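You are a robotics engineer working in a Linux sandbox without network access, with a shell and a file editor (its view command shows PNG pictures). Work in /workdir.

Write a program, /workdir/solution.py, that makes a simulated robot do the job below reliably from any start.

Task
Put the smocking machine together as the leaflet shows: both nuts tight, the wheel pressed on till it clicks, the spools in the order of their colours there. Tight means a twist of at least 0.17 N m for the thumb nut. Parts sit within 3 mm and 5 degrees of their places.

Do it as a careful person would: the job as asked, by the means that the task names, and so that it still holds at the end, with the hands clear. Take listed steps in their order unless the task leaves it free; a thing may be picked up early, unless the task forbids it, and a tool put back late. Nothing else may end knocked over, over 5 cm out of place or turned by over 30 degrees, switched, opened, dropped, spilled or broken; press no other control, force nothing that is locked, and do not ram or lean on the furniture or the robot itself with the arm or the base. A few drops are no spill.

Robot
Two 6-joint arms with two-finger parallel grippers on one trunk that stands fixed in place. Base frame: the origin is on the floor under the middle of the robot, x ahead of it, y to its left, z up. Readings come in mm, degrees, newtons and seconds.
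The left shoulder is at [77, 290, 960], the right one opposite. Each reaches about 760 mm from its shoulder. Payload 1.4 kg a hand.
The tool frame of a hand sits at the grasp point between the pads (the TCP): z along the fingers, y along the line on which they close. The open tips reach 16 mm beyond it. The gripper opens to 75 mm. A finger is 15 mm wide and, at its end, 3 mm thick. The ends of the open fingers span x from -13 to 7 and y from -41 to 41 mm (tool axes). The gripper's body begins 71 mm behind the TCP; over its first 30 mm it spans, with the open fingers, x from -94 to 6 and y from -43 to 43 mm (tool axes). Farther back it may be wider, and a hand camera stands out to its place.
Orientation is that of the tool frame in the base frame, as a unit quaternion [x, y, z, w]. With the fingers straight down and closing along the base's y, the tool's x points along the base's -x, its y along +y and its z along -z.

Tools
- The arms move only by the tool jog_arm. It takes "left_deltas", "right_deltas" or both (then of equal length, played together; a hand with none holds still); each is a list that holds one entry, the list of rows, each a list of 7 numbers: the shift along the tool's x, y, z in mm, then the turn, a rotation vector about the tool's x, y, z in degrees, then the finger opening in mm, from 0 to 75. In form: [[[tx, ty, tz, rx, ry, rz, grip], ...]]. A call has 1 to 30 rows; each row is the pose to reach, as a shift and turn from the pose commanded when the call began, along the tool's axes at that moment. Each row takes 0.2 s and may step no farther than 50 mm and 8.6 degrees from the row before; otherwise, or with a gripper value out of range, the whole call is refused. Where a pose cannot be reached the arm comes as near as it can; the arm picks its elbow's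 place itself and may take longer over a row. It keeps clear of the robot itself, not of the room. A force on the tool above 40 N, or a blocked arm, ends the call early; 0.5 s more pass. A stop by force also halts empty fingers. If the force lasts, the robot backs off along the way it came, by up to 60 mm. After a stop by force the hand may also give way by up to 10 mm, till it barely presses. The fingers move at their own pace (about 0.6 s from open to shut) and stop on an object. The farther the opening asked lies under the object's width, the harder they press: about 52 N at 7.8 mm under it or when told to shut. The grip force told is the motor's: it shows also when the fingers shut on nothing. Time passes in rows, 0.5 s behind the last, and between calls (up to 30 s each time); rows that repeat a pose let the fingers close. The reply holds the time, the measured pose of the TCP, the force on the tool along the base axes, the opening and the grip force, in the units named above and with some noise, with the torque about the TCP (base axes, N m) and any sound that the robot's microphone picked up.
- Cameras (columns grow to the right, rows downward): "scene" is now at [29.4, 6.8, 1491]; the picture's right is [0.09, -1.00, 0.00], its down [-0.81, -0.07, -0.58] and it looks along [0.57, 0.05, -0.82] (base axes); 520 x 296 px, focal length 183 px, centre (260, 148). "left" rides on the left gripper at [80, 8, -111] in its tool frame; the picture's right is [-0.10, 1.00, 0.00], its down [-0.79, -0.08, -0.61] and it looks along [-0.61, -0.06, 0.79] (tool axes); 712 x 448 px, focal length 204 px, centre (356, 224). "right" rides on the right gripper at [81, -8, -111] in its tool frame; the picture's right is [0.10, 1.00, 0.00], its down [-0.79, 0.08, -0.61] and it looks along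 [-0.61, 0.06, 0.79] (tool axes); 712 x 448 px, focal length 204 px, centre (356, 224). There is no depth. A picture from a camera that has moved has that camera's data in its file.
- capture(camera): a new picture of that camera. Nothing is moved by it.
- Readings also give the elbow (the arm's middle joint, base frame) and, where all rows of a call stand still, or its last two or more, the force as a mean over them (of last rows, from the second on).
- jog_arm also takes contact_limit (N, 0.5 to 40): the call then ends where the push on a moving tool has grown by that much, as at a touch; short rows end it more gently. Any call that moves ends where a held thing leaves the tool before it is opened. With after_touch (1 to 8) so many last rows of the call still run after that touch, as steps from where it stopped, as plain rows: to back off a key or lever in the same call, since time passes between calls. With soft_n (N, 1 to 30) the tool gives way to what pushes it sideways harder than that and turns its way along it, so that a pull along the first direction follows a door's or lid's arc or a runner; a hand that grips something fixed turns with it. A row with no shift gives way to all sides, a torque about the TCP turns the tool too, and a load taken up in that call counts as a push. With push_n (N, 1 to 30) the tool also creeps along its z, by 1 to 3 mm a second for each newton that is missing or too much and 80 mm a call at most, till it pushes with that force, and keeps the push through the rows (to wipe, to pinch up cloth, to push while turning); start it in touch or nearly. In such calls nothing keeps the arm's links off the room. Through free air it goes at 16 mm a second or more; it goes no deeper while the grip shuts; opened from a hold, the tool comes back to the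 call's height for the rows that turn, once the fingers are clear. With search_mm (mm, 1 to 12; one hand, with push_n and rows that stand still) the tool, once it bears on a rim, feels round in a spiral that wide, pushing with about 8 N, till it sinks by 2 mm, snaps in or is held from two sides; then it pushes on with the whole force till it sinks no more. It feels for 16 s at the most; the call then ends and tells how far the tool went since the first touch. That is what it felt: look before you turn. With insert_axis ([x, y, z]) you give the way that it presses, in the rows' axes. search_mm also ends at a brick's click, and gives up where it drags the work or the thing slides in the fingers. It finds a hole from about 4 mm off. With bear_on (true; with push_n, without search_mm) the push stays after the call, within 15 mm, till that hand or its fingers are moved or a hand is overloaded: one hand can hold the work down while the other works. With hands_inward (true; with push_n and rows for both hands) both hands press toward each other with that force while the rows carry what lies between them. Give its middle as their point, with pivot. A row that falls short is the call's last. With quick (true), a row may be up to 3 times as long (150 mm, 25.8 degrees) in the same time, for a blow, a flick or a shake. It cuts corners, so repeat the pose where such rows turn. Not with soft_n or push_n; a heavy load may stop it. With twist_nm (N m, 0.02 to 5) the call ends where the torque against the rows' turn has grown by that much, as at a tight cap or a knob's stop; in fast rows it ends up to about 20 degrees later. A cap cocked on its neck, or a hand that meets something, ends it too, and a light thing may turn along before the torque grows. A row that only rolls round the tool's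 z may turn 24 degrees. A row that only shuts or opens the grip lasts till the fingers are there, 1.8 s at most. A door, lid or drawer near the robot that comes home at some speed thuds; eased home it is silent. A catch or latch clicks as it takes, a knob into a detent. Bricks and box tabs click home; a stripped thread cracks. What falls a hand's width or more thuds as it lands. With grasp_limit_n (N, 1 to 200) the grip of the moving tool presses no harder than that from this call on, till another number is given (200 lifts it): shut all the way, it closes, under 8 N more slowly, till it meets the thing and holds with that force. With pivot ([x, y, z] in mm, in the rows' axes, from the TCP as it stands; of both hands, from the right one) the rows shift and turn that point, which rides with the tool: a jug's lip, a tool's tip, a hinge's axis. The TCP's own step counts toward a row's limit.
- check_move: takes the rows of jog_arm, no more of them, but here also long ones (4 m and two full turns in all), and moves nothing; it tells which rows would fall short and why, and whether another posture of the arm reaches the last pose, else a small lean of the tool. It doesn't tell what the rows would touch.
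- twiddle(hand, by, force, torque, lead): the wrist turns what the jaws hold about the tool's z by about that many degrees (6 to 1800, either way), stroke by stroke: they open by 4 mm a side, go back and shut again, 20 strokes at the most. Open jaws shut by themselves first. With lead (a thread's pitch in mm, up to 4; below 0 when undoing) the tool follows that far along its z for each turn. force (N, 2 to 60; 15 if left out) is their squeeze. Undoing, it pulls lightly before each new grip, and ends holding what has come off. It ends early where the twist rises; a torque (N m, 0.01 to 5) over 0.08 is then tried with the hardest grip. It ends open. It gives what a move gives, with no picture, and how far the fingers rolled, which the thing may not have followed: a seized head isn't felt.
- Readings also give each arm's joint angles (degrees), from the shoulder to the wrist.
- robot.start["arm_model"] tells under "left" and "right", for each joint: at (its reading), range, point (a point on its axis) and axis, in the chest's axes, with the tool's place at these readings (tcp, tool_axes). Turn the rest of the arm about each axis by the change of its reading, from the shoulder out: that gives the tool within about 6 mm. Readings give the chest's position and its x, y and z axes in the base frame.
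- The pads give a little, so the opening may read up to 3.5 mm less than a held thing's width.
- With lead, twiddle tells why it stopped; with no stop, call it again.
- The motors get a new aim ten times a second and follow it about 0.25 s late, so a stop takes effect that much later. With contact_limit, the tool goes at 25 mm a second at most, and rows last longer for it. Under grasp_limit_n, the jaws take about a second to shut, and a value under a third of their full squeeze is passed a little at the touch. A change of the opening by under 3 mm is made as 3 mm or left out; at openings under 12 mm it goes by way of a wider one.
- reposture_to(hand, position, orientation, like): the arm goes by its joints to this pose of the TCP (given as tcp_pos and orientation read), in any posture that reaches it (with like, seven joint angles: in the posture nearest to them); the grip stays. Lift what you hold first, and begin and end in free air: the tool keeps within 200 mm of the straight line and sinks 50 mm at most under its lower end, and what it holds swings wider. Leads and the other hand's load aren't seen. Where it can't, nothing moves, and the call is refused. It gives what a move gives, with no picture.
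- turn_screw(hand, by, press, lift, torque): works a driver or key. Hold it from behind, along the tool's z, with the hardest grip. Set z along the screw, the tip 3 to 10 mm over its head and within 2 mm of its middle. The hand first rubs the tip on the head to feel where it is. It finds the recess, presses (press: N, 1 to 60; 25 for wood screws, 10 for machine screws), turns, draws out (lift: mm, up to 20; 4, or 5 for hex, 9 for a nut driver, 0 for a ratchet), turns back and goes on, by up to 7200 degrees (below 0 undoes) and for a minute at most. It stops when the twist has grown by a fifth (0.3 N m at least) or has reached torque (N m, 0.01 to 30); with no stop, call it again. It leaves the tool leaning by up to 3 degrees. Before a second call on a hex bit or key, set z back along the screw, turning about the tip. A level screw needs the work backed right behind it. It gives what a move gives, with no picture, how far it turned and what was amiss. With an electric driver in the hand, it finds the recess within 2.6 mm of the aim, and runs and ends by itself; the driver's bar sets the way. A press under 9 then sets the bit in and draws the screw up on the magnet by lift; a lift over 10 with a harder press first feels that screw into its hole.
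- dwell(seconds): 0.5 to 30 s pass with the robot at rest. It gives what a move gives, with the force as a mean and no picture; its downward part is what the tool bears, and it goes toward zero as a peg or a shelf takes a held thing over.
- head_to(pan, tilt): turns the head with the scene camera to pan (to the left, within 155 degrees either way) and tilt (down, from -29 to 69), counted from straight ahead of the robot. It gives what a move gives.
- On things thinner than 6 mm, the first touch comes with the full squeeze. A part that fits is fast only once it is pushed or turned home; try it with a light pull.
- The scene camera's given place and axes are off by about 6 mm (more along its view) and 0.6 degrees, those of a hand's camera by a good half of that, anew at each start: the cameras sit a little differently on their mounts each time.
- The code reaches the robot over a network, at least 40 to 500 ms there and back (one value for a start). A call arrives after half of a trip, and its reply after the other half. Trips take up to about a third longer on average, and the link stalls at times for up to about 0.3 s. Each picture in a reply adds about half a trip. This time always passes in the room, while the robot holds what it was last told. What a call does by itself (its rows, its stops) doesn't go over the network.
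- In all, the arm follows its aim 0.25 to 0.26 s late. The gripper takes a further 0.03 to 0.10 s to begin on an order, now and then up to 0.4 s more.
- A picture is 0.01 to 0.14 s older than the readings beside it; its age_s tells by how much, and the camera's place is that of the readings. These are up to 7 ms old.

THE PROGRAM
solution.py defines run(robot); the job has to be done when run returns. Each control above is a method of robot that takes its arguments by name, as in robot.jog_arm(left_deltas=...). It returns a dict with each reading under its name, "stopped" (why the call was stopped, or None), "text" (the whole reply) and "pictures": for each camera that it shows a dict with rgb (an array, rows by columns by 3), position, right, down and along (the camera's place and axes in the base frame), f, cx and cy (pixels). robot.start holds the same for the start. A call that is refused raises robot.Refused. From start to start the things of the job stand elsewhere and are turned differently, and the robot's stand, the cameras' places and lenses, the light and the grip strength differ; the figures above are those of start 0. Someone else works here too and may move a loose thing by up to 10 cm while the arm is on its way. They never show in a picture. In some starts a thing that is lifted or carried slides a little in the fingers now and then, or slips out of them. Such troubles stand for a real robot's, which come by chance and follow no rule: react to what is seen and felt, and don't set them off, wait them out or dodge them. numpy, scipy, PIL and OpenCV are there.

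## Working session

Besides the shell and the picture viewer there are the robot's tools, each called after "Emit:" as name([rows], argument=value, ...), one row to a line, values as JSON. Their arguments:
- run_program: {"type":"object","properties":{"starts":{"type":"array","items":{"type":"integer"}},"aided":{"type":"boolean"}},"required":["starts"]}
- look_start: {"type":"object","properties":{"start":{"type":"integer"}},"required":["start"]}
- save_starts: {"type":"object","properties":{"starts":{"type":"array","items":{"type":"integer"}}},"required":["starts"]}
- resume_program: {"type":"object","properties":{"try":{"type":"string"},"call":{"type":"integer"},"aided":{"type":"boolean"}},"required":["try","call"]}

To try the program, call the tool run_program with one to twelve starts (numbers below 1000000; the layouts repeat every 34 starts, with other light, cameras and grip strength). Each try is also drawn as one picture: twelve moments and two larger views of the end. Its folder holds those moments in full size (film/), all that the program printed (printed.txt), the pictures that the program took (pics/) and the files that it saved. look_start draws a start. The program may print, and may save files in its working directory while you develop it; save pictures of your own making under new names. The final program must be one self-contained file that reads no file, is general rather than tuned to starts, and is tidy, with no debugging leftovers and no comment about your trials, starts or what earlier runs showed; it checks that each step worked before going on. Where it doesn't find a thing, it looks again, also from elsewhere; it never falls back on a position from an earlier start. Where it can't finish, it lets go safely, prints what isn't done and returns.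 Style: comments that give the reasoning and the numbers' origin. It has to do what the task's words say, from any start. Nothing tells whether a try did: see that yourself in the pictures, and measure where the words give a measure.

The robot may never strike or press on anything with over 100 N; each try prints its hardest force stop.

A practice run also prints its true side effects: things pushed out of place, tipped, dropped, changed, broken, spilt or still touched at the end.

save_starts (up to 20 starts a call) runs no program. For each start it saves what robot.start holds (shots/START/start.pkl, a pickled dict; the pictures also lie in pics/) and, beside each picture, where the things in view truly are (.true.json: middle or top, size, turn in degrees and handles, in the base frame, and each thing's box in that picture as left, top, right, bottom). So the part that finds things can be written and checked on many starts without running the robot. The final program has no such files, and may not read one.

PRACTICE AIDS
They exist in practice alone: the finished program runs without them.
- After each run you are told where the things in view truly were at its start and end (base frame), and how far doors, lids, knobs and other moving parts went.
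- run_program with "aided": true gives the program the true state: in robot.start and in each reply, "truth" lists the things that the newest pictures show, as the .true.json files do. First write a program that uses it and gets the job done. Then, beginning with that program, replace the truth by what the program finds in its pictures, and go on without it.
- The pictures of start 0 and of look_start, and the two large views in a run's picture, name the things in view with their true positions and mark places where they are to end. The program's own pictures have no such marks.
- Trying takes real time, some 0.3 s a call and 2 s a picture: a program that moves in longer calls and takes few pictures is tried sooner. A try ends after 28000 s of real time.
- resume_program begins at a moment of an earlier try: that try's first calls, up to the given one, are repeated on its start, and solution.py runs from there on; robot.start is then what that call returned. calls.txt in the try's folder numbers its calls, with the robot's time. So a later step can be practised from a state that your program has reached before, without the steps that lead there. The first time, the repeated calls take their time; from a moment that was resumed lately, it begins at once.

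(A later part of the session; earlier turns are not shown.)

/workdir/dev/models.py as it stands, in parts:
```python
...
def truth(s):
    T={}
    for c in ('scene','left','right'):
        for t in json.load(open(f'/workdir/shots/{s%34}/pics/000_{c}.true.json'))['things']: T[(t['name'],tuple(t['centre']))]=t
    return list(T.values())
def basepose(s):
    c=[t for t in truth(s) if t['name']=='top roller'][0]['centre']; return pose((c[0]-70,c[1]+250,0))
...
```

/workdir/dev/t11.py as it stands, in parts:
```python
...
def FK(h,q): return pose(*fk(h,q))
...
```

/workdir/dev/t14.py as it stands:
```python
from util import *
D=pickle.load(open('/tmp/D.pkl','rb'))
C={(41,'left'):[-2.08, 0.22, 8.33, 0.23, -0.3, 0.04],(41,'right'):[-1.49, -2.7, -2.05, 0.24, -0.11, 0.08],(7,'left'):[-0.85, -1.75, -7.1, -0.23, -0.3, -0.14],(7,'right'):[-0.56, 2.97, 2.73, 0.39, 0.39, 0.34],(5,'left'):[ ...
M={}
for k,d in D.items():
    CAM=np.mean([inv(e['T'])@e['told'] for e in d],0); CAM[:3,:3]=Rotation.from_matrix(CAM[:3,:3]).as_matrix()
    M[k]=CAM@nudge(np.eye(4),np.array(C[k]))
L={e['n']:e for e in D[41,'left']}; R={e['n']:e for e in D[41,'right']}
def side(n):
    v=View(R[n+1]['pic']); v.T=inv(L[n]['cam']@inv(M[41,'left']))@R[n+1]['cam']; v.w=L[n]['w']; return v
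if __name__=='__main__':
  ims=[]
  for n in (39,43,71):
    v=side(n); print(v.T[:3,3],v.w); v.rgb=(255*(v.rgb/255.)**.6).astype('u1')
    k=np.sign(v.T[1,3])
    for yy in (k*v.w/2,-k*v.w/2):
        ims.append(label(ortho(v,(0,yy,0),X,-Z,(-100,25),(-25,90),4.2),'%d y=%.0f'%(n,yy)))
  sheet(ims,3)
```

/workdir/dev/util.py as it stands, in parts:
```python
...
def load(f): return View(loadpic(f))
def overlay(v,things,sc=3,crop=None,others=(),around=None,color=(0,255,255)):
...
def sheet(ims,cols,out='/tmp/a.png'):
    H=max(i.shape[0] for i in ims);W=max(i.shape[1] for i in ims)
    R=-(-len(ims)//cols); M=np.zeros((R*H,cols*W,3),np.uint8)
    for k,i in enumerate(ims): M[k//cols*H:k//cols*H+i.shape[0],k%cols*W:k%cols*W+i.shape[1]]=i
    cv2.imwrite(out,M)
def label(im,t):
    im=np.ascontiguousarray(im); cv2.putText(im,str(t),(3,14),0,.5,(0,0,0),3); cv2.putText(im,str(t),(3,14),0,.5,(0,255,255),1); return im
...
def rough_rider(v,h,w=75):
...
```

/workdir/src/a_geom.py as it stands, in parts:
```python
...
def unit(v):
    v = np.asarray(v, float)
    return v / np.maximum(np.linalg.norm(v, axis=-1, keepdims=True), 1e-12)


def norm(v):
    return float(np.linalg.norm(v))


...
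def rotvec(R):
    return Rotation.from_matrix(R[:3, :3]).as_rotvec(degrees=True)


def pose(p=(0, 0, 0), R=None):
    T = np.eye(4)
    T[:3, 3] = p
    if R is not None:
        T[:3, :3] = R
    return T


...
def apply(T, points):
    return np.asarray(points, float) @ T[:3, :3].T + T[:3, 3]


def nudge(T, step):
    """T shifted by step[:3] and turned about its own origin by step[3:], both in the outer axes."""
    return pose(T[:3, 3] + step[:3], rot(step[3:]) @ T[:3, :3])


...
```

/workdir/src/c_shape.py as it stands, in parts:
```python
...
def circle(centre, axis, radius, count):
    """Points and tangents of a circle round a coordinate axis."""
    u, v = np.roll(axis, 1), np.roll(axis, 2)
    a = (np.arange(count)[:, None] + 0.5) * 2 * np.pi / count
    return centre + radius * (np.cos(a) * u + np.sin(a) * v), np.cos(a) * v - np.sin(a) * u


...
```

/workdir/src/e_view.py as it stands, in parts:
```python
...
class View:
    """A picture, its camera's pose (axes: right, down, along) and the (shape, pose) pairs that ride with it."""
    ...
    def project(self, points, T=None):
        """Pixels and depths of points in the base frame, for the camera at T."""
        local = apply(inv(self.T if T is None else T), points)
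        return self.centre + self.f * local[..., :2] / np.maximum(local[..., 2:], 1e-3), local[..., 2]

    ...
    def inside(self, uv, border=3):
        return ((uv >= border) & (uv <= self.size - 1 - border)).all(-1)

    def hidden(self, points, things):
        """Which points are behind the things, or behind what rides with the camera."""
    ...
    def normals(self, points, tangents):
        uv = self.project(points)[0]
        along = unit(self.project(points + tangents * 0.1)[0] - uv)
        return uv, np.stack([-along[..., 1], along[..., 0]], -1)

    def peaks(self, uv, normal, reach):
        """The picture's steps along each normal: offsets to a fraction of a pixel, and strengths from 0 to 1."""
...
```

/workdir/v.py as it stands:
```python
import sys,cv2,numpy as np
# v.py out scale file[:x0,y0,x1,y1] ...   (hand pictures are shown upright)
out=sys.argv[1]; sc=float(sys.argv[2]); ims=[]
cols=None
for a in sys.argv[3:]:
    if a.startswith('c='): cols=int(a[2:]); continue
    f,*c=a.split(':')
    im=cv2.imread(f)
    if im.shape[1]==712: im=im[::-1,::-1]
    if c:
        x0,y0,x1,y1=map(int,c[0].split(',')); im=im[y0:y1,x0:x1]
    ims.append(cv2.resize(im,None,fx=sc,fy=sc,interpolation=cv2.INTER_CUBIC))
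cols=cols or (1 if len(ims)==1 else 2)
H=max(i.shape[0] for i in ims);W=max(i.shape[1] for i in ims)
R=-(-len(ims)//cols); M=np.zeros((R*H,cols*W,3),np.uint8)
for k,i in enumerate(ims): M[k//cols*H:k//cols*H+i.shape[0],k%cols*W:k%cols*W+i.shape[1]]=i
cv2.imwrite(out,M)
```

View /tmp/a.png

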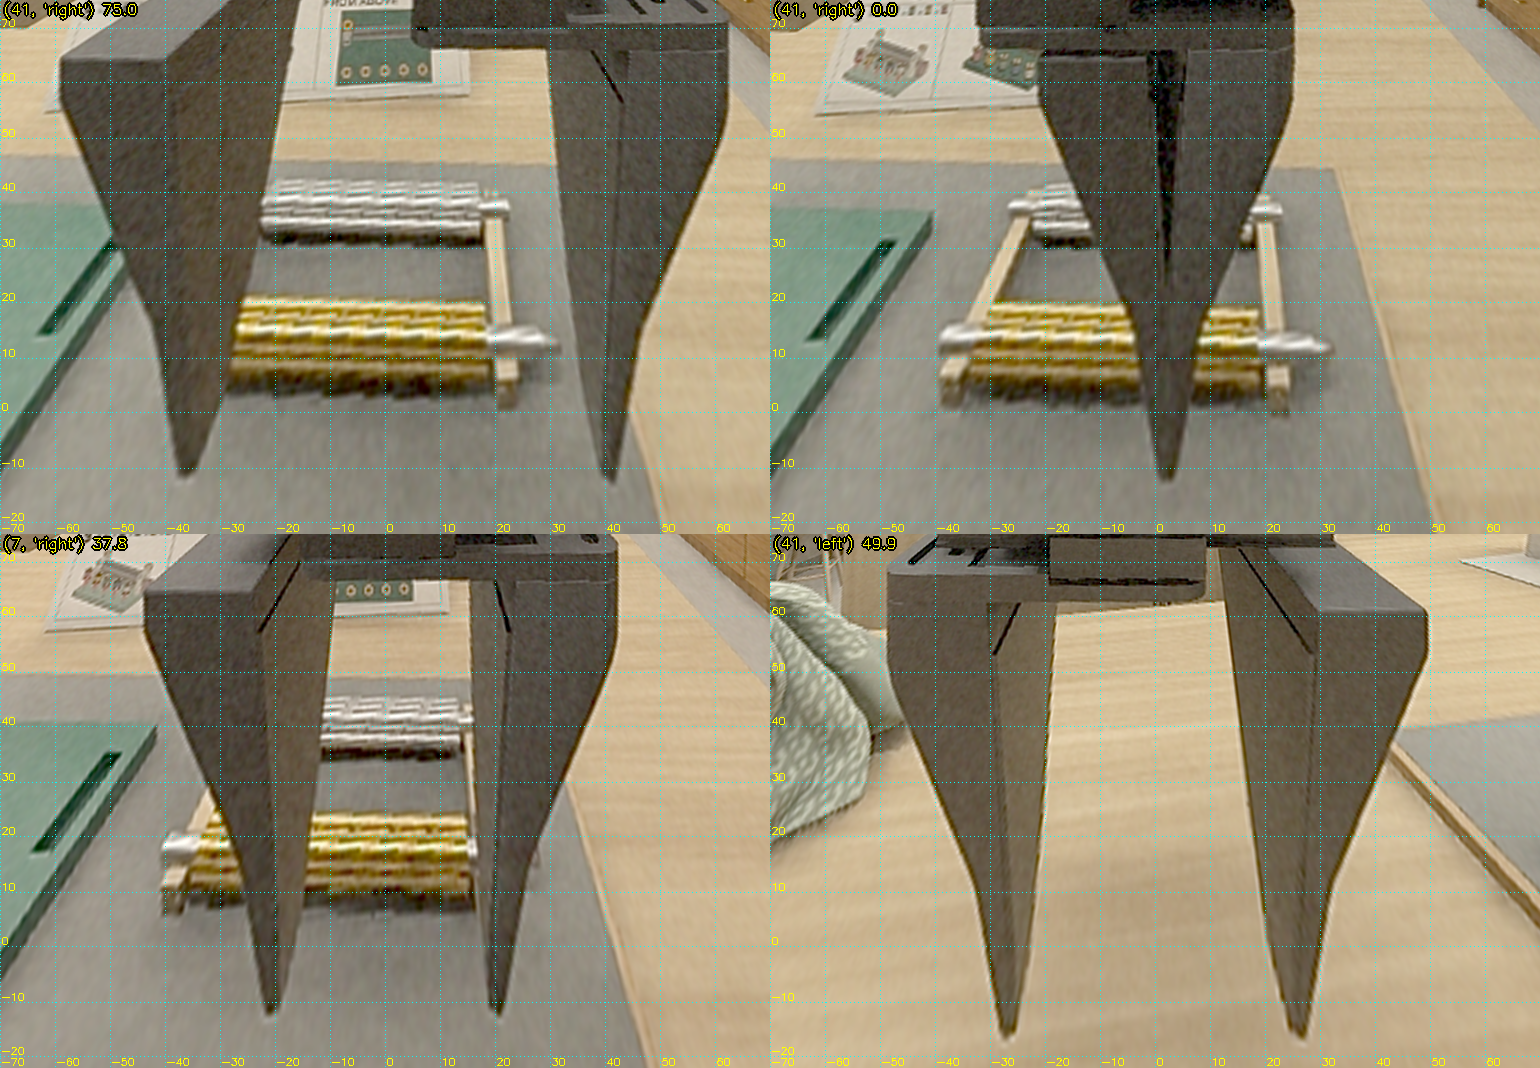

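View /tmp/b.png

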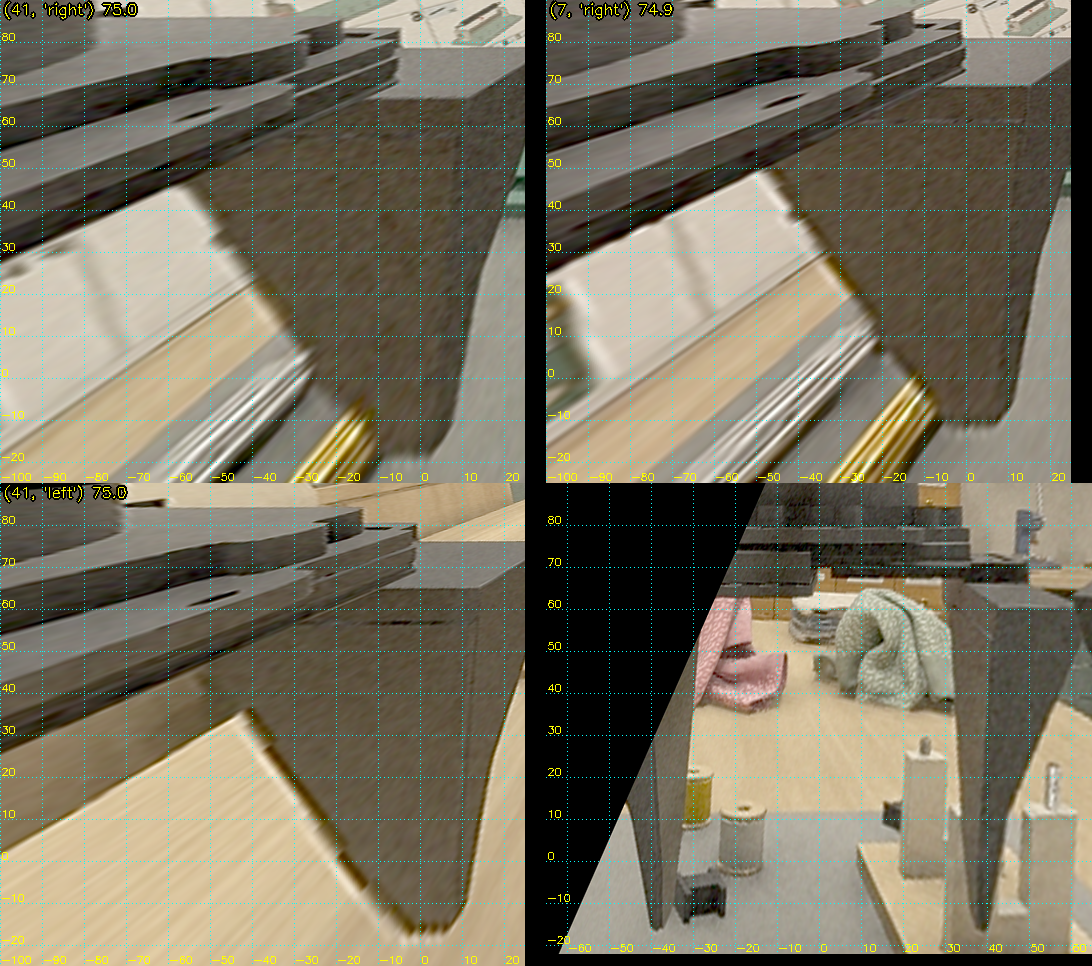

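```bash
cd /workdir; export OMP_NUM_THREADS=1; cat > dev/t16.py <<'EOF'
from t14 import *
from types import SimpleNamespace as NS
groups=[]
for k in ((41,'right'),(41,'left'),(7,'right'),(7,'left')):
    vs=[]
    for e in D[k][:5]:
        if vs and e['w']>vs[-1].w: break
        v=View(e['pic']); v.w=e['w']; vs.append(v)
    groups.append(dict(name=k,views=vs,told=inv(e['T'])@e['told'],T=M[k]))
for s in range(34):
    st=pickle.load(open(f'shots/{s}/start.pkl','rb'))
    for h in ('left','right'):
        v=View(st['pictures'][h]); v.w=st[h+'_gripper_width']
        T=inv(pose(st[h+'_tcp_pos'],Rotation.from_quat(st[h+'_orientation']).as_matrix()))@v.told
        groups.append(dict(name=(s,h,0),views=[v],told=T,T=T.copy()))
P=dict(xf0=7.3,xf1=7.3,xf2=7.3,a0=1.8,a1=5.5,z1=-12.,a15=11.3,a2=21.,z2=-52.,z0=16.,r0=-6.,r1=-20.,r2=-38.,r3=-55.,b0=0.,b1=0.,b2=0.5,b3=1.5)
def lines(P):
    p=NS(**P)
    return [([(p.xf0,p.a0,p.z0-2),(p.xf1,p.a1,p.z1),(( p.xf1+p.xf2)/2,p.a15,-28),(p.xf2,p.a2,p.z2)],[14,10,14]),
            ([(p.r0,p.b0,15),(p.r1,p.b1,0),(p.r2,p.b2,-20),(p.r3,p.b3,-40)],[10,12,12]),
            ([(p.r0,0.3,p.z0),(p.r0,1.5,p.z0)],[2])]
def pts(P,w):
    out=[]
    for k in (1,-1):
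        for L,ns in lines(P):
            L=np.array([(x,k*(y+w/2),z) for x,y,z in L])
            for a,b,n in zip(L[:-1],L[1:],ns):
                t=(np.arange(n)[:,None]+.5)/n; out.append(np.c_[a+t*(b-a),np.tile(unit(b-a),(n,1))])
    return np.vstack(out)
free=[k for k in P]; P0=dict(P); sig=np.array([.3 if k in('b0','b1','z0') else 3 for k in free])
for it,sp in enumerate((5,5,4,4,3,3,2,2,1.5,1.5,1,1,.8,.8,.8)):
    n=len(free); H=np.diag(sig**-2.); g=np.array([P0[k]-P[k] for k in free])/sig**2; keep=[]; res=[]
    for G in groups:
        I=np.linalg.inv(np.kron(np.eye(2),G['told'][:3,:3])@np.diag(np.r_[2.5,2.5,6,.35,.35,.35]**2)@np.kron(np.eye(2),G['told'][:3,:3]).T)
        A=I.copy(); a=I@gap(G['told'],G['T']); Bm=np.zeros((6,n)); G['share']=0
        for v in G['views']:
            v.T=G['T']; r=pts(P,v.w); p,t=r[:,:3],r[:,3:]
            ok=np.ones(len(p),bool)
            if v.w<15: ok=p[:,0]>0
            uv,nr=v.normals(p,t); d=v.project(p)[1]; off,st=v.peaks(uv,nr,np.ceil(2.5*sp)); f=st*np.exp(-.5*(off/sp)**2); b=f.argmax(1); m=off[np.arange(len(b)),b]; f=f[np.arange(len(b)),b]*ok
            sl=np.c_[v.f*nr,-(nr*(uv-v.centre)).sum(1)]/d[:,None]@v.T[:3,:3].T
            Jc=-np.c_[sl,np.radians(np.cross(p-v.T[:3,3],sl))]
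            Jp=np.array([((pts({**P,k:P[k]+.05},v.w)[:,:3]-p)*sl).sum(1)/.05 for k in free]).T
            ww=f*3/8/(.5*sp)**2; res.append(m[f>.5]); G['share']+=f.sum()/ok.sum()/len(G['views'])
            A+=Jc.T@(Jc*ww[:,None]); a+=Jc.T@(ww*m); Bm+=Jc.T@(Jp*ww[:,None]); H+=Jp.T@(Jp*ww[:,None]); g+=Jp.T@(ww*m)
        Ai=np.linalg.inv(A); H-=Bm.T@Ai@Bm; g-=Bm.T@Ai@a; keep.append((Ai,a,Bm))
    dx=np.linalg.solve(H,g)*(it>3)
    for k,d in zip(free,dx): P[k]+=d
    for G,(Ai,a,Bm) in zip(groups,keep): G['T']=nudge(G['T'],Ai@(a-Bm@dx)); G['sd']=np.sqrt(np.diag(Ai))
    print(sp,np.concatenate(res).std(),np.mean([G['share'] for G in groups]))
print('  '.join('%s=%.2f(%.2f)'%(k,P[k],s) for k,s in zip(free,np.sqrt(np.diag(np.linalg.inv(H))))))
for G in groups[:4]: print(G['name'],gap(G['T'],M[G['name']]),G['sd'],G['share'])
for G in groups[4:]: print(G['name'],G['T'][:3,3],G['told'][:3,3],gap(G['T'],G['told'])[3:],'%.2f'%G['share'])
ims=[]
for G in groups[:4]+groups[4:12]:
    v=G['views'][min(1,len(G['views'])-1)]; v.T=G['T']; im=cv2.resize((255*(v.rgb[...,::-1]/255.)**.6).astype('u1'),None,fx=3,fy=3,interpolation=cv2.INTER_CUBIC)
    for u in np.round((v.project(pts(P,v.w)[:,:3])[0]+.5)*3-.5).astype(int): cv2.circle(im,tuple(map(int,u)),1,(0,255,255),-1)
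    ims.append(im[600:1000,700:1450][::-1,::-1])
sheet(ims[:6],2)
EOF
python dev/t16.py
```

```text
5 2.6571731246410257 0.7277198109189215
5 1.686833691170826 0.8425544520805255
4 1.1100418099958824 0.8685955649346362
4 0.9571853304484509 0.8898366540679076
3 0.7687667848789284 0.8853914833875428
3 0.471504775745838 0.9113022010309623
2 0.3621686320659549 0.9042485778376483
2 0.3457343843603522 0.9082698116118032
1.5 0.30668139820816326 0.9014734410862535
1.5 0.299194410484928 0.9045622728911806
1 0.2609632741581096 0.8885386484166415
1 0.2536615272171568 0.891293397658912
0.8 0.2399061576405347 0.8783867889307354
0.8 0.23659274542770511 0.8791279124843131
0.8 0.23633548529265483 0.8789800723259277
xf0=7.78(0.39)  xf1=8.03(0.38)  xf2=8.67(0.39)  a0=1.89(0.12)  a1=6.86(0.07)  z1=-14.26(0.31)  a15=12.25(0.13)  a2=21.70(1.13)  z2=-51.59(2.76)  z0=16.13(0.29)  r0=-2.83(0.40)  r1=-17.12(0.55)  r2=-34.77(0.56)  r3=-52.34(0.73)  b0=-0.12(0.07)  b1=-0.04(0.07)  b2=1.15(0.07)  b3=2.22(0.13)
(41, 'right') [ 0.33  2.54  1.46  0.18 -0.14 -0.  ] [0.19 0.19 0.22 0.06 0.11 0.07] 0.8081467600097493
(41, 'left') [-0.23 -1.   -1.21 -0.14 -0.26 -0.22] [0.16 0.17 0.18 0.05 0.1  0.07] 0.8277017483303645
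(7, 'right') [ 0.09  0.76  2.24  0.22 -0.23  0.32] [0.16 0.17 0.18 0.05 0.1  0.07] 0.7852498335736702
(7, 'left') [-0.73 -2.8  -1.02 -0.17  0.07 -0.52] [0.19 0.19 0.21 0.05 0.11 0.07] 0.8132720492650943
(0, 'left', 0) [  82.31    7.48 -113.2 ] [  81.13    7.55 -110.11] [-0.08 -0.24  0.03] 0.87
(0, 'right', 0) [  79.45   -8.69 -110.23] [  79.86   -9.24 -110.55] [ 0.35 -0.04  0.04] 0.92
(1, 'left', 0) [  82.3     7.56 -113.24] [  80.8     7.02 -109.42] [-0.33 -0.15  0.03] 0.90
(1, 'right', 0) [  79.97   -8.75 -109.32] [  78.4    -8.03 -111.01] [0.29 0.22 0.33] 0.89
(2, 'left', 0) [  79.53    8.97 -113.14] [  81.66    7.93 -109.68] [-0.13 -0.18 -0.06] 0.92
(2, 'right', 0) [  75.08   -6.49 -108.89] [  79.82   -9.3  -110.91] [ 0.22 -0.49  0.08] 0.93
(3, 'left', 0) [  79.55    9.16 -111.62] [  79.73    8.07 -109.71] [-0.17 -0.23 -0.18] 0.88
(3, 'right', 0) [  79.38   -7.27 -112.31] [  81.19   -6.56 -110.87] [ 0.08 -0.07 -0.15] 0.84
(4, 'left', 0) [  84.04    7.54 -114.71] [  80.5     6.66 -109.18] [ 0.01  0.22 -0.18] 0.90
(4, 'right', 0) [  85.01   -7.43 -114.47] [  78.53   -8.11 -110.66] [0.18 0.25 0.01] 0.87
(5, 'left', 0) [  81.49    8.34 -113.82] [  79.39    8.3  -109.51] [-0.22 -0.34  0.2 ] 0.57
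(5, 'right', 0) [  76.97   -7.06 -111.41] [  80.78   -6.43 -110.73] [ 0.26 -0.05  0.12] 0.85
(6, 'left', 0) [  78.47    9.01 -109.35] [  80.43    6.75 -109.32] [-0.12 -0.12 -0.15] 0.90
(6, 'right', 0) [  82.31   -9.34 -111.97] [  78.8    -8.61 -110.7 ] [0.16 0.05 0.03] 0.91
(7, 'left', 0) [  86.24    5.97 -115.21] [  80.55    9.16 -109.53] [ 0.23 -0.19 -0.28] 0.90
(7, 'right', 0) [  77.95   -7.44 -108.32] [  82.25   -8.57 -110.83] [-0.28  0.22  0.19] 0.92
(8, 'left', 0) [  76.57    6.6  -105.12] [  81.62    7.64 -109.75] [ 0.3  -0.16 -0.27] 0.92
(8, 'right', 0) [  78.33   -8.42 -111.61] [  79.9    -9.07 -110.72] [ 0.02 -0.16  0.19] 0.86
(9, 'left', 0) [  80.32    8.81 -109.76] [  81.52    7.58 -109.69] [ 0.13  0.05 -0.2 ] 0.90
(9, 'right', 0) [  91.15   -7.9  -126.58] [  79.98   -9.45 -110.6 ] [-0.03 -0.29 -0.32] 0.53
(10, 'left', 0) [  86.69    9.25 -116.92] [  80.42    8.92 -108.91] [-0.12  0.2   0.  ] 0.90
(10, 'right', 0) [  87.47   -7.73 -116.72] [  78.45   -8.4  -106.81] [0.16 0.32 0.21] 0.90
(11, 'left', 0) [  79.06   11.44 -107.94] [  80.24    8.58 -109.48] [-0.37 -0.05 -0.03] 0.92
(11, 'right', 0) [  78.15   -7.3  -107.75] [  82.07   -7.72 -110.6 ] [0.05 0.05 0.31] 0.89
(12, 'left', 0) [  80.55   11.1  -110.98] [  80.74    8.46 -109.92] [-0.26  0.11 -0.26] 0.92
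(12, 'right', 0) [  82.96   -7.61 -113.15] [  81.53   -8.74 -110.82] [ 0.14 -0.1   0.12] 0.88
(13, 'left', 0) [  83.33    4.83 -116.68] [  79.51    7.96 -110.07] [ 0.49 -0.04 -0.07] 0.92
(13, 'right', 0) [  77.84   -9.63 -108.58] [  80.89   -6.47 -110.76] [ 0.19 -0.24  0.22] 0.90
(14, 'left', 0) [  86.14    8.15 -114.15] [  80.01    7.5  -109.93] [ 0.09  0.18 -0.08] 0.91
(14, 'right', 0) [  75.93   -9.28 -111.73] [  80.37   -7.21 -110.49] [ 0.29 -0.35  0.22] 0.90
(15, 'left', 0) [  78.42    5.78 -114.22] [  81.54    8.13 -109.64] [-0.22 -0.22  0.14] 0.92
(15, 'right', 0) [  82.01   -6.24 -112.44] [  81.11   -9.03 -110.41] [ 0.27 -0.04 -0.28] 0.89
(16, 'left', 0) [  81.26    7.75 -112.68] [  80.74    9.05 -109.52] [ 0.19 -0.17 -0.06] 0.91
(16, 'right', 0) [  85.36   -8.99 -113.61] [  82.18   -8.41 -110.81] [ 0.09 -0.12  0.02] 0.91
(17, 'left', 0) [  77.46    5.5  -106.33] [  81.61    8.1  -109.34] [ 0.09  0.35 -0.08] 0.90
(17, 'right', 0) [  78.7    -8.17 -111.43] [  80.9    -9.48 -110.9 ] [-0.03 -0.18  0.09] 0.90
(18, 'left', 0) [  80.83    4.06 -111.6 ] [  81.05    7.84 -109.57] [-0.08 -0.11  0.38] 0.90
(18, 'right', 0) [  83.47   -4.03 -117.04] [  80.16   -9.47 -110.64] [-0.28  0.3   0.05] 0.89
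(19, 'left', 0) [  82.06    7.21 -116.11] [  80.8     8.39 -109.8 ] [-0.02 -0.08 -0.07] 0.90
(19, 'right', 0) [  79.22   -8.48 -106.45] [  81.43   -8.8  -110.77] [0.19 0.03 0.13] 0.91
(20, 'left', 0) [  83.59    8.22 -114.1 ] [  79.16    6.97 -109.59] [-0.21  0.16  0.24] 0.89
(20, 'right', 0) [  84.71   -8.42 -115.34] [  79.36   -6.23 -110.99] [ 0.14 -0.08  0.01] 0.92
(21, 'left', 0) [  83.38    5.61 -110.25] [  80.84    8.76 -109.72] [ 0.   -0.18  0.1 ] 0.95
(21, 'right', 0) [  84.37   -9.31 -111.49] [  81.46   -9.06 -110.74] [0.26 0.11 0.07] 0.91
(22, 'left', 0) [  83.5     7.73 -112.86] [  81.4     7.57 -109.87] [-0.32 -0.31 -0.17] 0.90
(22, 'right', 0) [  78.97  -10.69 -105.28] [  79.53   -8.94 -111.08] [ 0.22 -0.12  0.03] 0.92
(23, 'left', 0) [  75.97    8.82 -108.59] [  81.2     7.72 -109.92] [-0.15  0.04 -0.02] 0.90
(23, 'right', 0) [  81.37   -8.85 -114.88] [  80.31   -9.69 -110.82] [-0.04  0.08  0.23] 0.90
(24, 'left', 0) [  85.35    8.66 -110.87] [  80.52    9.14 -109.8 ] [-0.55  0.29  0.18] 0.88
(24, 'right', 0) [  73.37   -6.13 -105.3 ] [  81.93   -8.41 -111.15] [-0.15  0.23  0.02] 0.92
(25, 'left', 0) [  85.11    6.2  -112.45] [  81.55    8.17 -109.59] [ 0.29  0.13 -0.03] 0.93
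(25, 'right', 0) [  79.38   -5.69 -107.63] [  80.9    -9.33 -110.94] [-0.1  -0.08 -0.02] 0.92
(26, 'left', 0) [  77.2     7.7  -106.99] [  79.18    7.7  -110.01] [-0.05  0.09 -0.17] 0.91
(26, 'right', 0) [  84.32   -8.65 -112.09] [  80.18   -7.09 -110.88] [ 0.3 -0.2 -0.1] 0.90
(27, 'left', 0) [  81.88    6.88 -116.3 ] [  79.89    7.29 -109.51] [ 0.16 -0.41  0.11] 0.54
(27, 'right', 0) [  81.27   -6.84 -111.98] [  79.14   -7.08 -110.81] [-0.23 -0.12  0.13] 0.91
(28, 'left', 0) [  84.72   11.34 -111.68] [  80.8     7.8  -109.87] [ 0.03  0.26 -0.29] 0.94
(28, 'right', 0) [  78.     -7.92 -107.81] [  80.16   -9.21 -110.6 ] [ 0.37  0.17 -0.07] 0.91
(29, 'left', 0) [  84.78    7.68 -117.25] [  81.19    7.58 -109.62] [-0.23 -0.52  0.4 ] 0.57
(29, 'right', 0) [  79.68   -5.43 -111.66] [  79.91   -8.84 -111.1 ] [-0.07  0.09 -0.06] 0.90
(30, 'left', 0) [  81.37    6.3  -112.64] [  79.87    7.89 -109.68] [0.07 0.26 0.01] 0.91
(30, 'right', 0) [  79.62   -8.96 -105.53] [  80.08   -6.74 -110.56] [-0.01  0.06  0.34] 0.88
(31, 'left', 0) [  78.35    4.65 -108.57] [  81.48    7.34 -109.58] [-0.22 -0.02  0.03] 0.92
(31, 'right', 0) [  83.24   -6.35 -112.3 ] [  79.8    -9.38 -110.62] [ 0.05  0.24 -0.02] 0.91
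(32, 'left', 0) [  79.      9.3  -111.16] [  80.73    7.55 -109.97] [-0.27  0.17 -0.32] 0.94
(32, 'right', 0) [  82.02   -7.2  -114.23] [  79.47   -8.5  -110.65] [-0.21 -0.09  0.12] 0.90
(33, 'left', 0) [  83.83    7.52 -111.21] [  80.64    8.87 -109.61] [0.05 0.02 0.  ] 0.90
(33, 'right', 0) [  80.3    -7.   -111.54] [  81.83   -8.26 -110.5 ] [ 0.11  0.09 -0.14] 0.92
```

View /tmp/a.png

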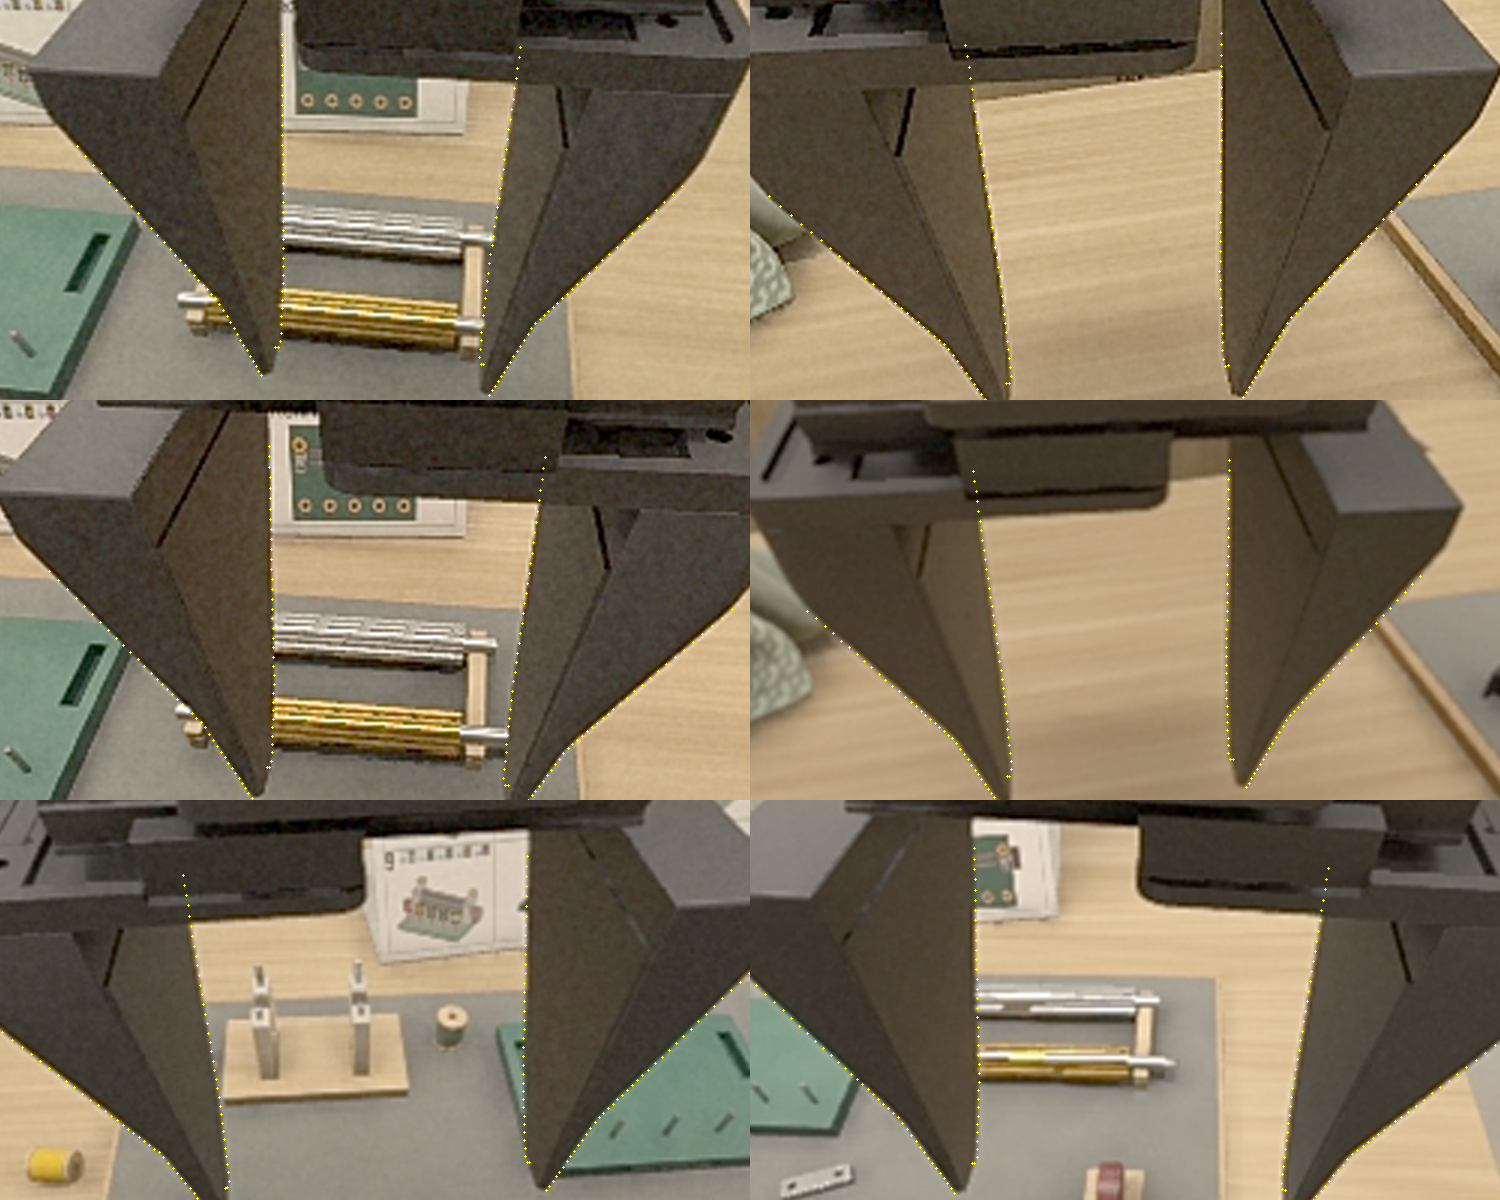

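```bash
cd /workdir; export OMP_NUM_THREADS=1; cat > dev/t17.py <<'EOF'
from t11 import *
for k in ((41,'right'),(7,'left')):
    print(k)
    for e in D[k][::2]:
        T=inv(e['T'])@e['told']; T2=inv(FK(k[1],e['q']))@e['told']; print(e['q'],T[:3,3],rotvec(T),T2[:3,3], gap(FK(k[1],e['q']),e['T']))
EOF
python dev/t17.py; python - <<'EOF'
import pickle
s=pickle.load(open('/workdir/shots/7/start.pkl','rb'))
print({k:v for k,v in s.items() if k not in('pictures','text','truth')})
print({k:v for k,v in s['pictures']['left'].items() if k!='rgb'})
EOF
```

```text
(41, 'right')
[-17.8  12.6  97.2  70.4  90.4 -17.5] [  80.29   -9.33 -110.94] [-30.38 -27.62  81.06] [  80.61   -9.52 -110.66] [ 0.16  0.08  0.15 -0.09  0.08  0.04]
[-17.8  12.8  96.9  70.5  90.2 -17.6] [  80.72   -9.9  -110.64] [-30.54 -27.64  81.11] [  80.59   -9.8  -110.69] [-0.17 -0.03 -0.07  0.1   0.02 -0.09]
[22.4 28.3 94.8 27.5 88.9 -1.7] [  81.02   -9.24 -111.43] [-30.4  -27.62  81.12] [  80.99   -9.15 -111.28] [-0.03 -0.49 -0.22 -0.15  0.1  -0.11]
[22.4 28.3 94.8 27.5 88.9 -1.7] [  81.06   -9.33 -111.45] [-30.41 -27.62  81.11] [  80.96   -9.19 -111.14] [-0.13 -0.59 -0.12 -0.15  0.1  -0.11]
[22.4 28.3 94.7 27.5 88.9 -1.7] [  80.98   -9.38 -111.41] [-30.42 -27.62  81.09] [  81.44   -9.22 -111.03] [ 0.38 -0.38  0.43 -0.11  0.01 -0.11]
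[22.4 28.3 94.7 27.5 88.9 -1.7] [  80.94   -9.28 -111.38] [-30.42 -27.62  81.08] [  81.42   -9.17 -110.79] [ 0.28 -0.38  0.63 -0.11  0.01 -0.11]
[22.5 28.3 94.7 27.4 88.9 -1.7] [  81.05   -9.42 -111.1 ] [-30.43 -27.62  81.07] [  81.66   -9.79 -110.9 ] [ 0.34  0.42  0.57 -0.07 -0.09 -0.01]
[25.7 46.1 67.2 66.3 90.4 25.2] [  80.78   -9.89 -110.77] [-30.58 -27.59  81.02] [  80.75   -9.5  -110.87] [-0.11 -0.26 -0.14  0.04  0.04  0.04]
[ 28.4  39.   86.3  12.1 102.9  13.8] [  80.83   -9.73 -111.27] [-30.5  -27.52  81.02] [  81.18   -9.11 -111.42] [ 0.42 -0.63 -0.08 -0.09  0.07 -0.02]
[  7.9  31.2  95.7  49.7  70.8 -81. ] [  81.69   -7.56 -111.38] [-30.57 -27.57  81.13] [  82.11   -7.6  -111.01] [ 0.05  0.2   0.38 -0.06 -0.02 -0.03]
[  4.    0.1 137.9  18.9  71.4 -36.6] [  81.79   -8.93 -111.39] [-30.63 -27.6   81.08] [  81.95   -8.68 -111.59] [ 0.17  0.19 -0.02  0.04 -0.01  0.11]
[-3.9 53.1 65.8 75.3 91.2 -3.3] [  80.54   -9.68 -110.95] [-30.38 -27.66  81.11] [  80.6    -9.57 -110.78] [ 0.12 -0.38  0.14 -0.08 -0.   -0.09]
(7, 'left')
[-17.5  42.5  82.6  50.5  88.8 -17.6] [  80.85    8.78 -109.4 ] [-28.43 -31.36  91.71] [  80.82    8.99 -109.13] [ 0.11 -0.16  0.4  -0.05 -0.09  0.08]
[-17.5  42.5  82.8  50.1  88.6 -17.6] [  80.94    8.86 -109.4 ] [-28.53 -31.32  91.75] [  80.92    8.92 -109.59] [ 0.19  0.14 -0.03  0.05 -0.11  0.08]
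[-17.4  42.6  82.6  50.2  88.7 -17.6] [  80.63    9.01 -109.72] [-28.43 -31.36  91.65] [  80.69    9.2  -109.79] [ 0.01 -0.21 -0.12 -0.09  0.04  0.09]
[32.9 54.9 51.  73.9 89.8 13.5] [  80.86    9.17 -109.25] [-28.43 -31.41  91.84] [  80.69    8.9  -109.17] [-0.13  0.17  0.07 -0.03  0.01 -0.06]
[19.1 47.6 59.  58.6 95.2 18.1] [  80.74    9.12 -109.91] [-28.42 -31.32  91.87] [  80.59    8.58 -109.73] [-0.31  0.51 -0.03  0.08  0.08 -0.08]
[ 41.1  43.2  75.   43.6  83.4 -18.2] [  82.18    8.09 -110.03] [-28.38 -31.32  91.8 ] [  82.48    8.14 -109.96] [-0.01 -0.38  0.26 -0.03 -0.06 -0.1 ]
[ 19.9  31.  107.4  32.6  88.6  -9.4] [  81.4     8.69 -109.83] [-28.46 -31.35  91.69] [  81.22    8.54 -109.86] [ 0.01  0.3  -0.04 -0.04  0.01  0.11]
{'stopped': None, 'clock': 0.0, 'left_tcp_pos': [262.1, 454.5, 1009.4], 'left_orientation': [-0.005, 1.0, 0.003, -0.002], 'left_force': [1.4, 0.5, 0.3], 'left_moment': [0.05, 0.01, 0.0], 'left_gripper_width': 74.9, 'left_grip_force': 0.1, 'left_joint angles': [-32.0, 4.4, 0.0, 93.4, 82.3, 90.4, -31.4], 'left_elbow': [94.0, 321.0, 1223.1], 'right_tcp_pos': [311.4, -121.2, 968.4], 'right_orientation': [-0.005, 1.0, 0.005, 0.002], 'right_force': [-0.7, -0.5, -0.6], 'right_moment': [0.04, 0.0, 0.0], 'right_gripper_width': 74.9, 'right_grip_force': 0.1, 'right_joint angles': [31.0, 15.6, 0.0, 89.3, 74.5, 89.6, 30.5], 'right_elbow': [137.9, -252.9, 1214.1], 'chest position': [0.0, -0.2, 960.1], 'chest axes': [[1.0, -0.0002, 0.0], [0.0002, 1.0, 0.0], [0.0, 0.0, 1.0]], 'head pan, tilt': [-2.7, 62.0], 'arm_model': {'left': {'at': [-31.97, 4.38, 0.0, 93.39, 82.26, 90.42, -31.37], 'range': [[-148.0, 173.0], [-88.0, 118.0], [0.0, 0.0], [2.0, 175.0], [-88.0, 88.0], [2.0, 178.0], [-118.0, 118.0]], 'point': [[60.0, 300.0, -40.9], [77.0, 310.6, 0.0], [77.0,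 310.6, 0.0], [94.1, 321.2, 263.2], [306.9, 454.1, 289.5], [340.4, 475.0, 215.5], [306.7, 454.3, 180.2]], 'axis': [[0.0, 0.0, -1.0], [-0.5295, 0.8483, 0.0], [0.0, 0.0, 0.0], [-0.5295, 0.8483, 0.0], [-0.5295, 0.8483, 0.0], [0.8483, 0.5295, -0.0006], [0.0044, -0.006, 1.0]], 'slides': [False, False, False, False, False, False, False], 'tcp': [262.1, 454.6, 49.4], 'tool_axes': [[-0.9999, -0.0105, 0.0043], [-0.0105, 0.9999, 0.006], [-0.0044, 0.006, -1.0]]}, 'right': {'at': [31.05, 15.64, 0.0, 89.3, 74.53, 89.6, 30.5], 'range': [[-148.0, 173.0], [-88.0, 118.0], [0.0, 0.0], [2.0, 175.0], [-88.0, 88.0], [2.0, 178.0], [-118.0, 118.0]], 'point': [[60.0, -300.0, -40.9], [77.1, -289.7, 0.0], [77.1, -289.7, 0.0], [138.1, -253.0, 254.2], [354.2, -122.9, 249.0], [388.6, -102.2, 175.4], [354.9, -122.2, 139.7]], 'axis': [[0.0, 0.0, 1.0], [-0.5157, 0.8568, 0.0], [0.0, 0.0, 0.0], [-0.5157, 0.8568, 0.0], [-0.5157, 0.8568, 0.0], [-0.8567, -0.5157, -0.0091], [0.0042, 0.0107, -0.9999]], 'slides': [False, False, False, False, False, False, False], 'tcp': [311.5, -121.2, 8.5], 'tool_axes': [[-0.9999, -0.0096, -0.0043], [-0.0096, 0.9999, 0.0107], [0.0042, 0.0107, -0.9999]]}}}
{'position': array([ 181.9,  462.2, 1119.3]), 'right': array([0.087 , 0.9962, 0.0063]), 'down': array([ 0.7907, -0.0728,  0.6078]), 'along': array([ 0.606 , -0.0479, -0.7941]), 'f': 203.8, 'cx': 356.0, 'cy': 224.0, 'age_s': 0.038}
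```

```bash
cd /workdir; export OMP_NUM_THREADS=1; cat > dev/t18.py <<'EOF'
from models import *
D=pickle.load(open('/tmp/D.pkl','rb'))
def views(pt,n=4,minside=None):
    out=[]
    for (s,h),d in D.items():
        for e in d:
            if e['share']<.6: continue
            v=View(e['pic']); v.T=e['cam']; rough_rider(v,h,e['w']); p=apply(basepose(s%34),pt) if not callable(pt) else pt(s)
            if p is None: continue
            uv,z=v.project(p)
            if z>20 and v.inside(uv,20) and not v.hidden(p[None],[])[0] and (minside is None or minside(v.T[:3,3]-p)): out.append((z,s,h,e['n'],v,p))
    out.sort(key=lambda o:o[0]); ims=[]
    for z,s,h,n_,v,p in out[:n]:
        r=int(32*204/z); ims.append(label(cv2.resize(overlay(v,[],6,around=(p,r)),(390,390),interpolation=cv2.INTER_CUBIC),'%d %s %d z%d'%(s,h,n_,z)))
    return ims
ims=views((-123.7,-313,773),4,lambda d:d[1]>30)+views((0,-355,767),4)+views(lambda s:np.array([t['centre'] for t in truth(s) if 'nut' in t['name']][0],float),4,lambda d:d[2]<.75*norm(d))
sheet(ims,4)
EOF
python dev/t18.py; python v.py /tmp/b.png 3 runs/007_start7/pics/169_right.png:60,0,300,130 runs/008_start41/pics/083_right.png:0,0,240,130 runs/005_start0/pics/019_right.png:0,0,712,448 c=2 >/dev/null
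```

```text
(no output)
```

View /tmp/a.png

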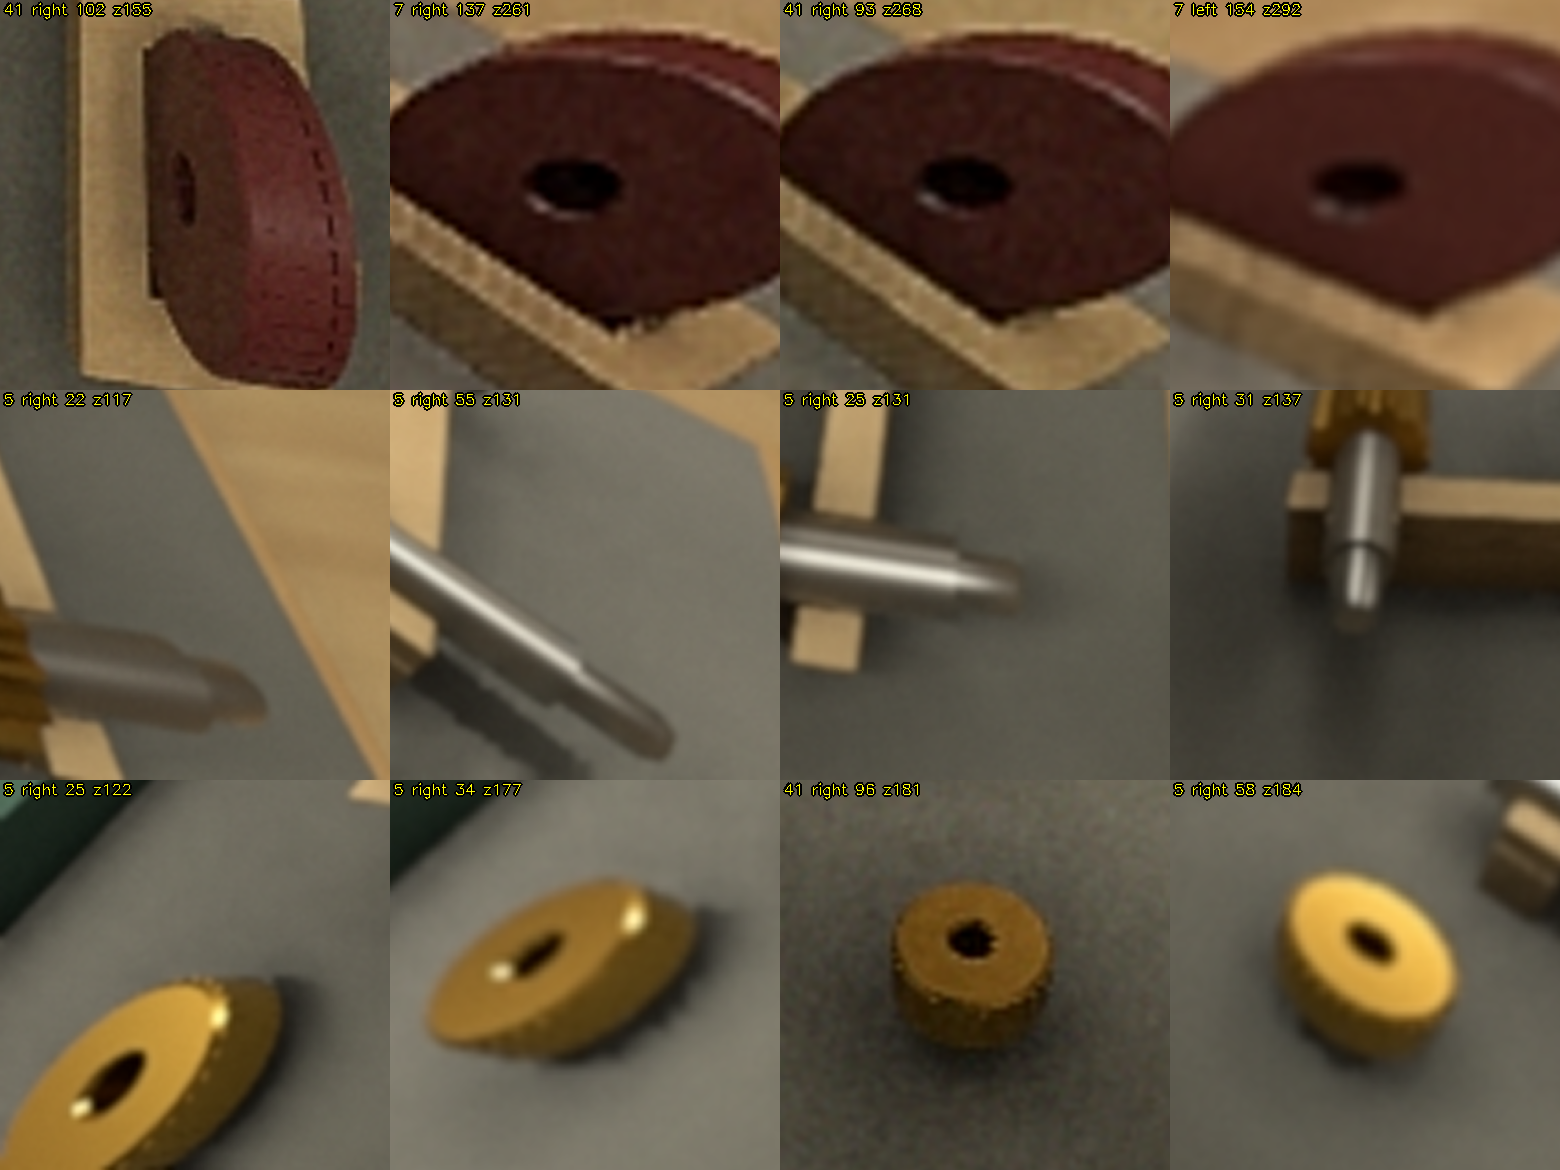

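```bash
cd /workdir; export OMP_NUM_THREADS=1; cat > dev/t19.py <<'EOF'
from t14 import *
D=pickle.load(open('/tmp/D.pkl','rb'))
ims=[]
for s in (7,41,5):
    for h,o in (('right','left'),('left','right')):
        for e in D[s,h]:
            v=View(e['pic']); v.T=e['cam']; rough_rider(v,h,e['w']); p=apply(e['TT'][o],(80,0,-120)); uv,z=v.project(p)
            if z>20 and v.inside(uv,0) and not v.hidden(p[None],[])[0]:
                print(s,h,e['n'],z,uv); r=min(int(110*204/z),200); v.rgb=(255*(v.rgb/255.)**.6).astype('u1')
                ims.append((z,label(cv2.resize(overlay(v,[],3,around=(p,r)),(390,390),interpolation=cv2.INTER_CUBIC),'%d %s %d z%d'%(s,h,e['n'],z))))
sheet([i for z,i in ims][:12],4)
EOF
python dev/t19.py
```

```text
7 right 140 425.094765572713 [588.28 415.4 ]
5 right 55 388.10101530649223 [578.06 425.99]
5 right 58 340.33044259806195 [556.6  439.97]
```

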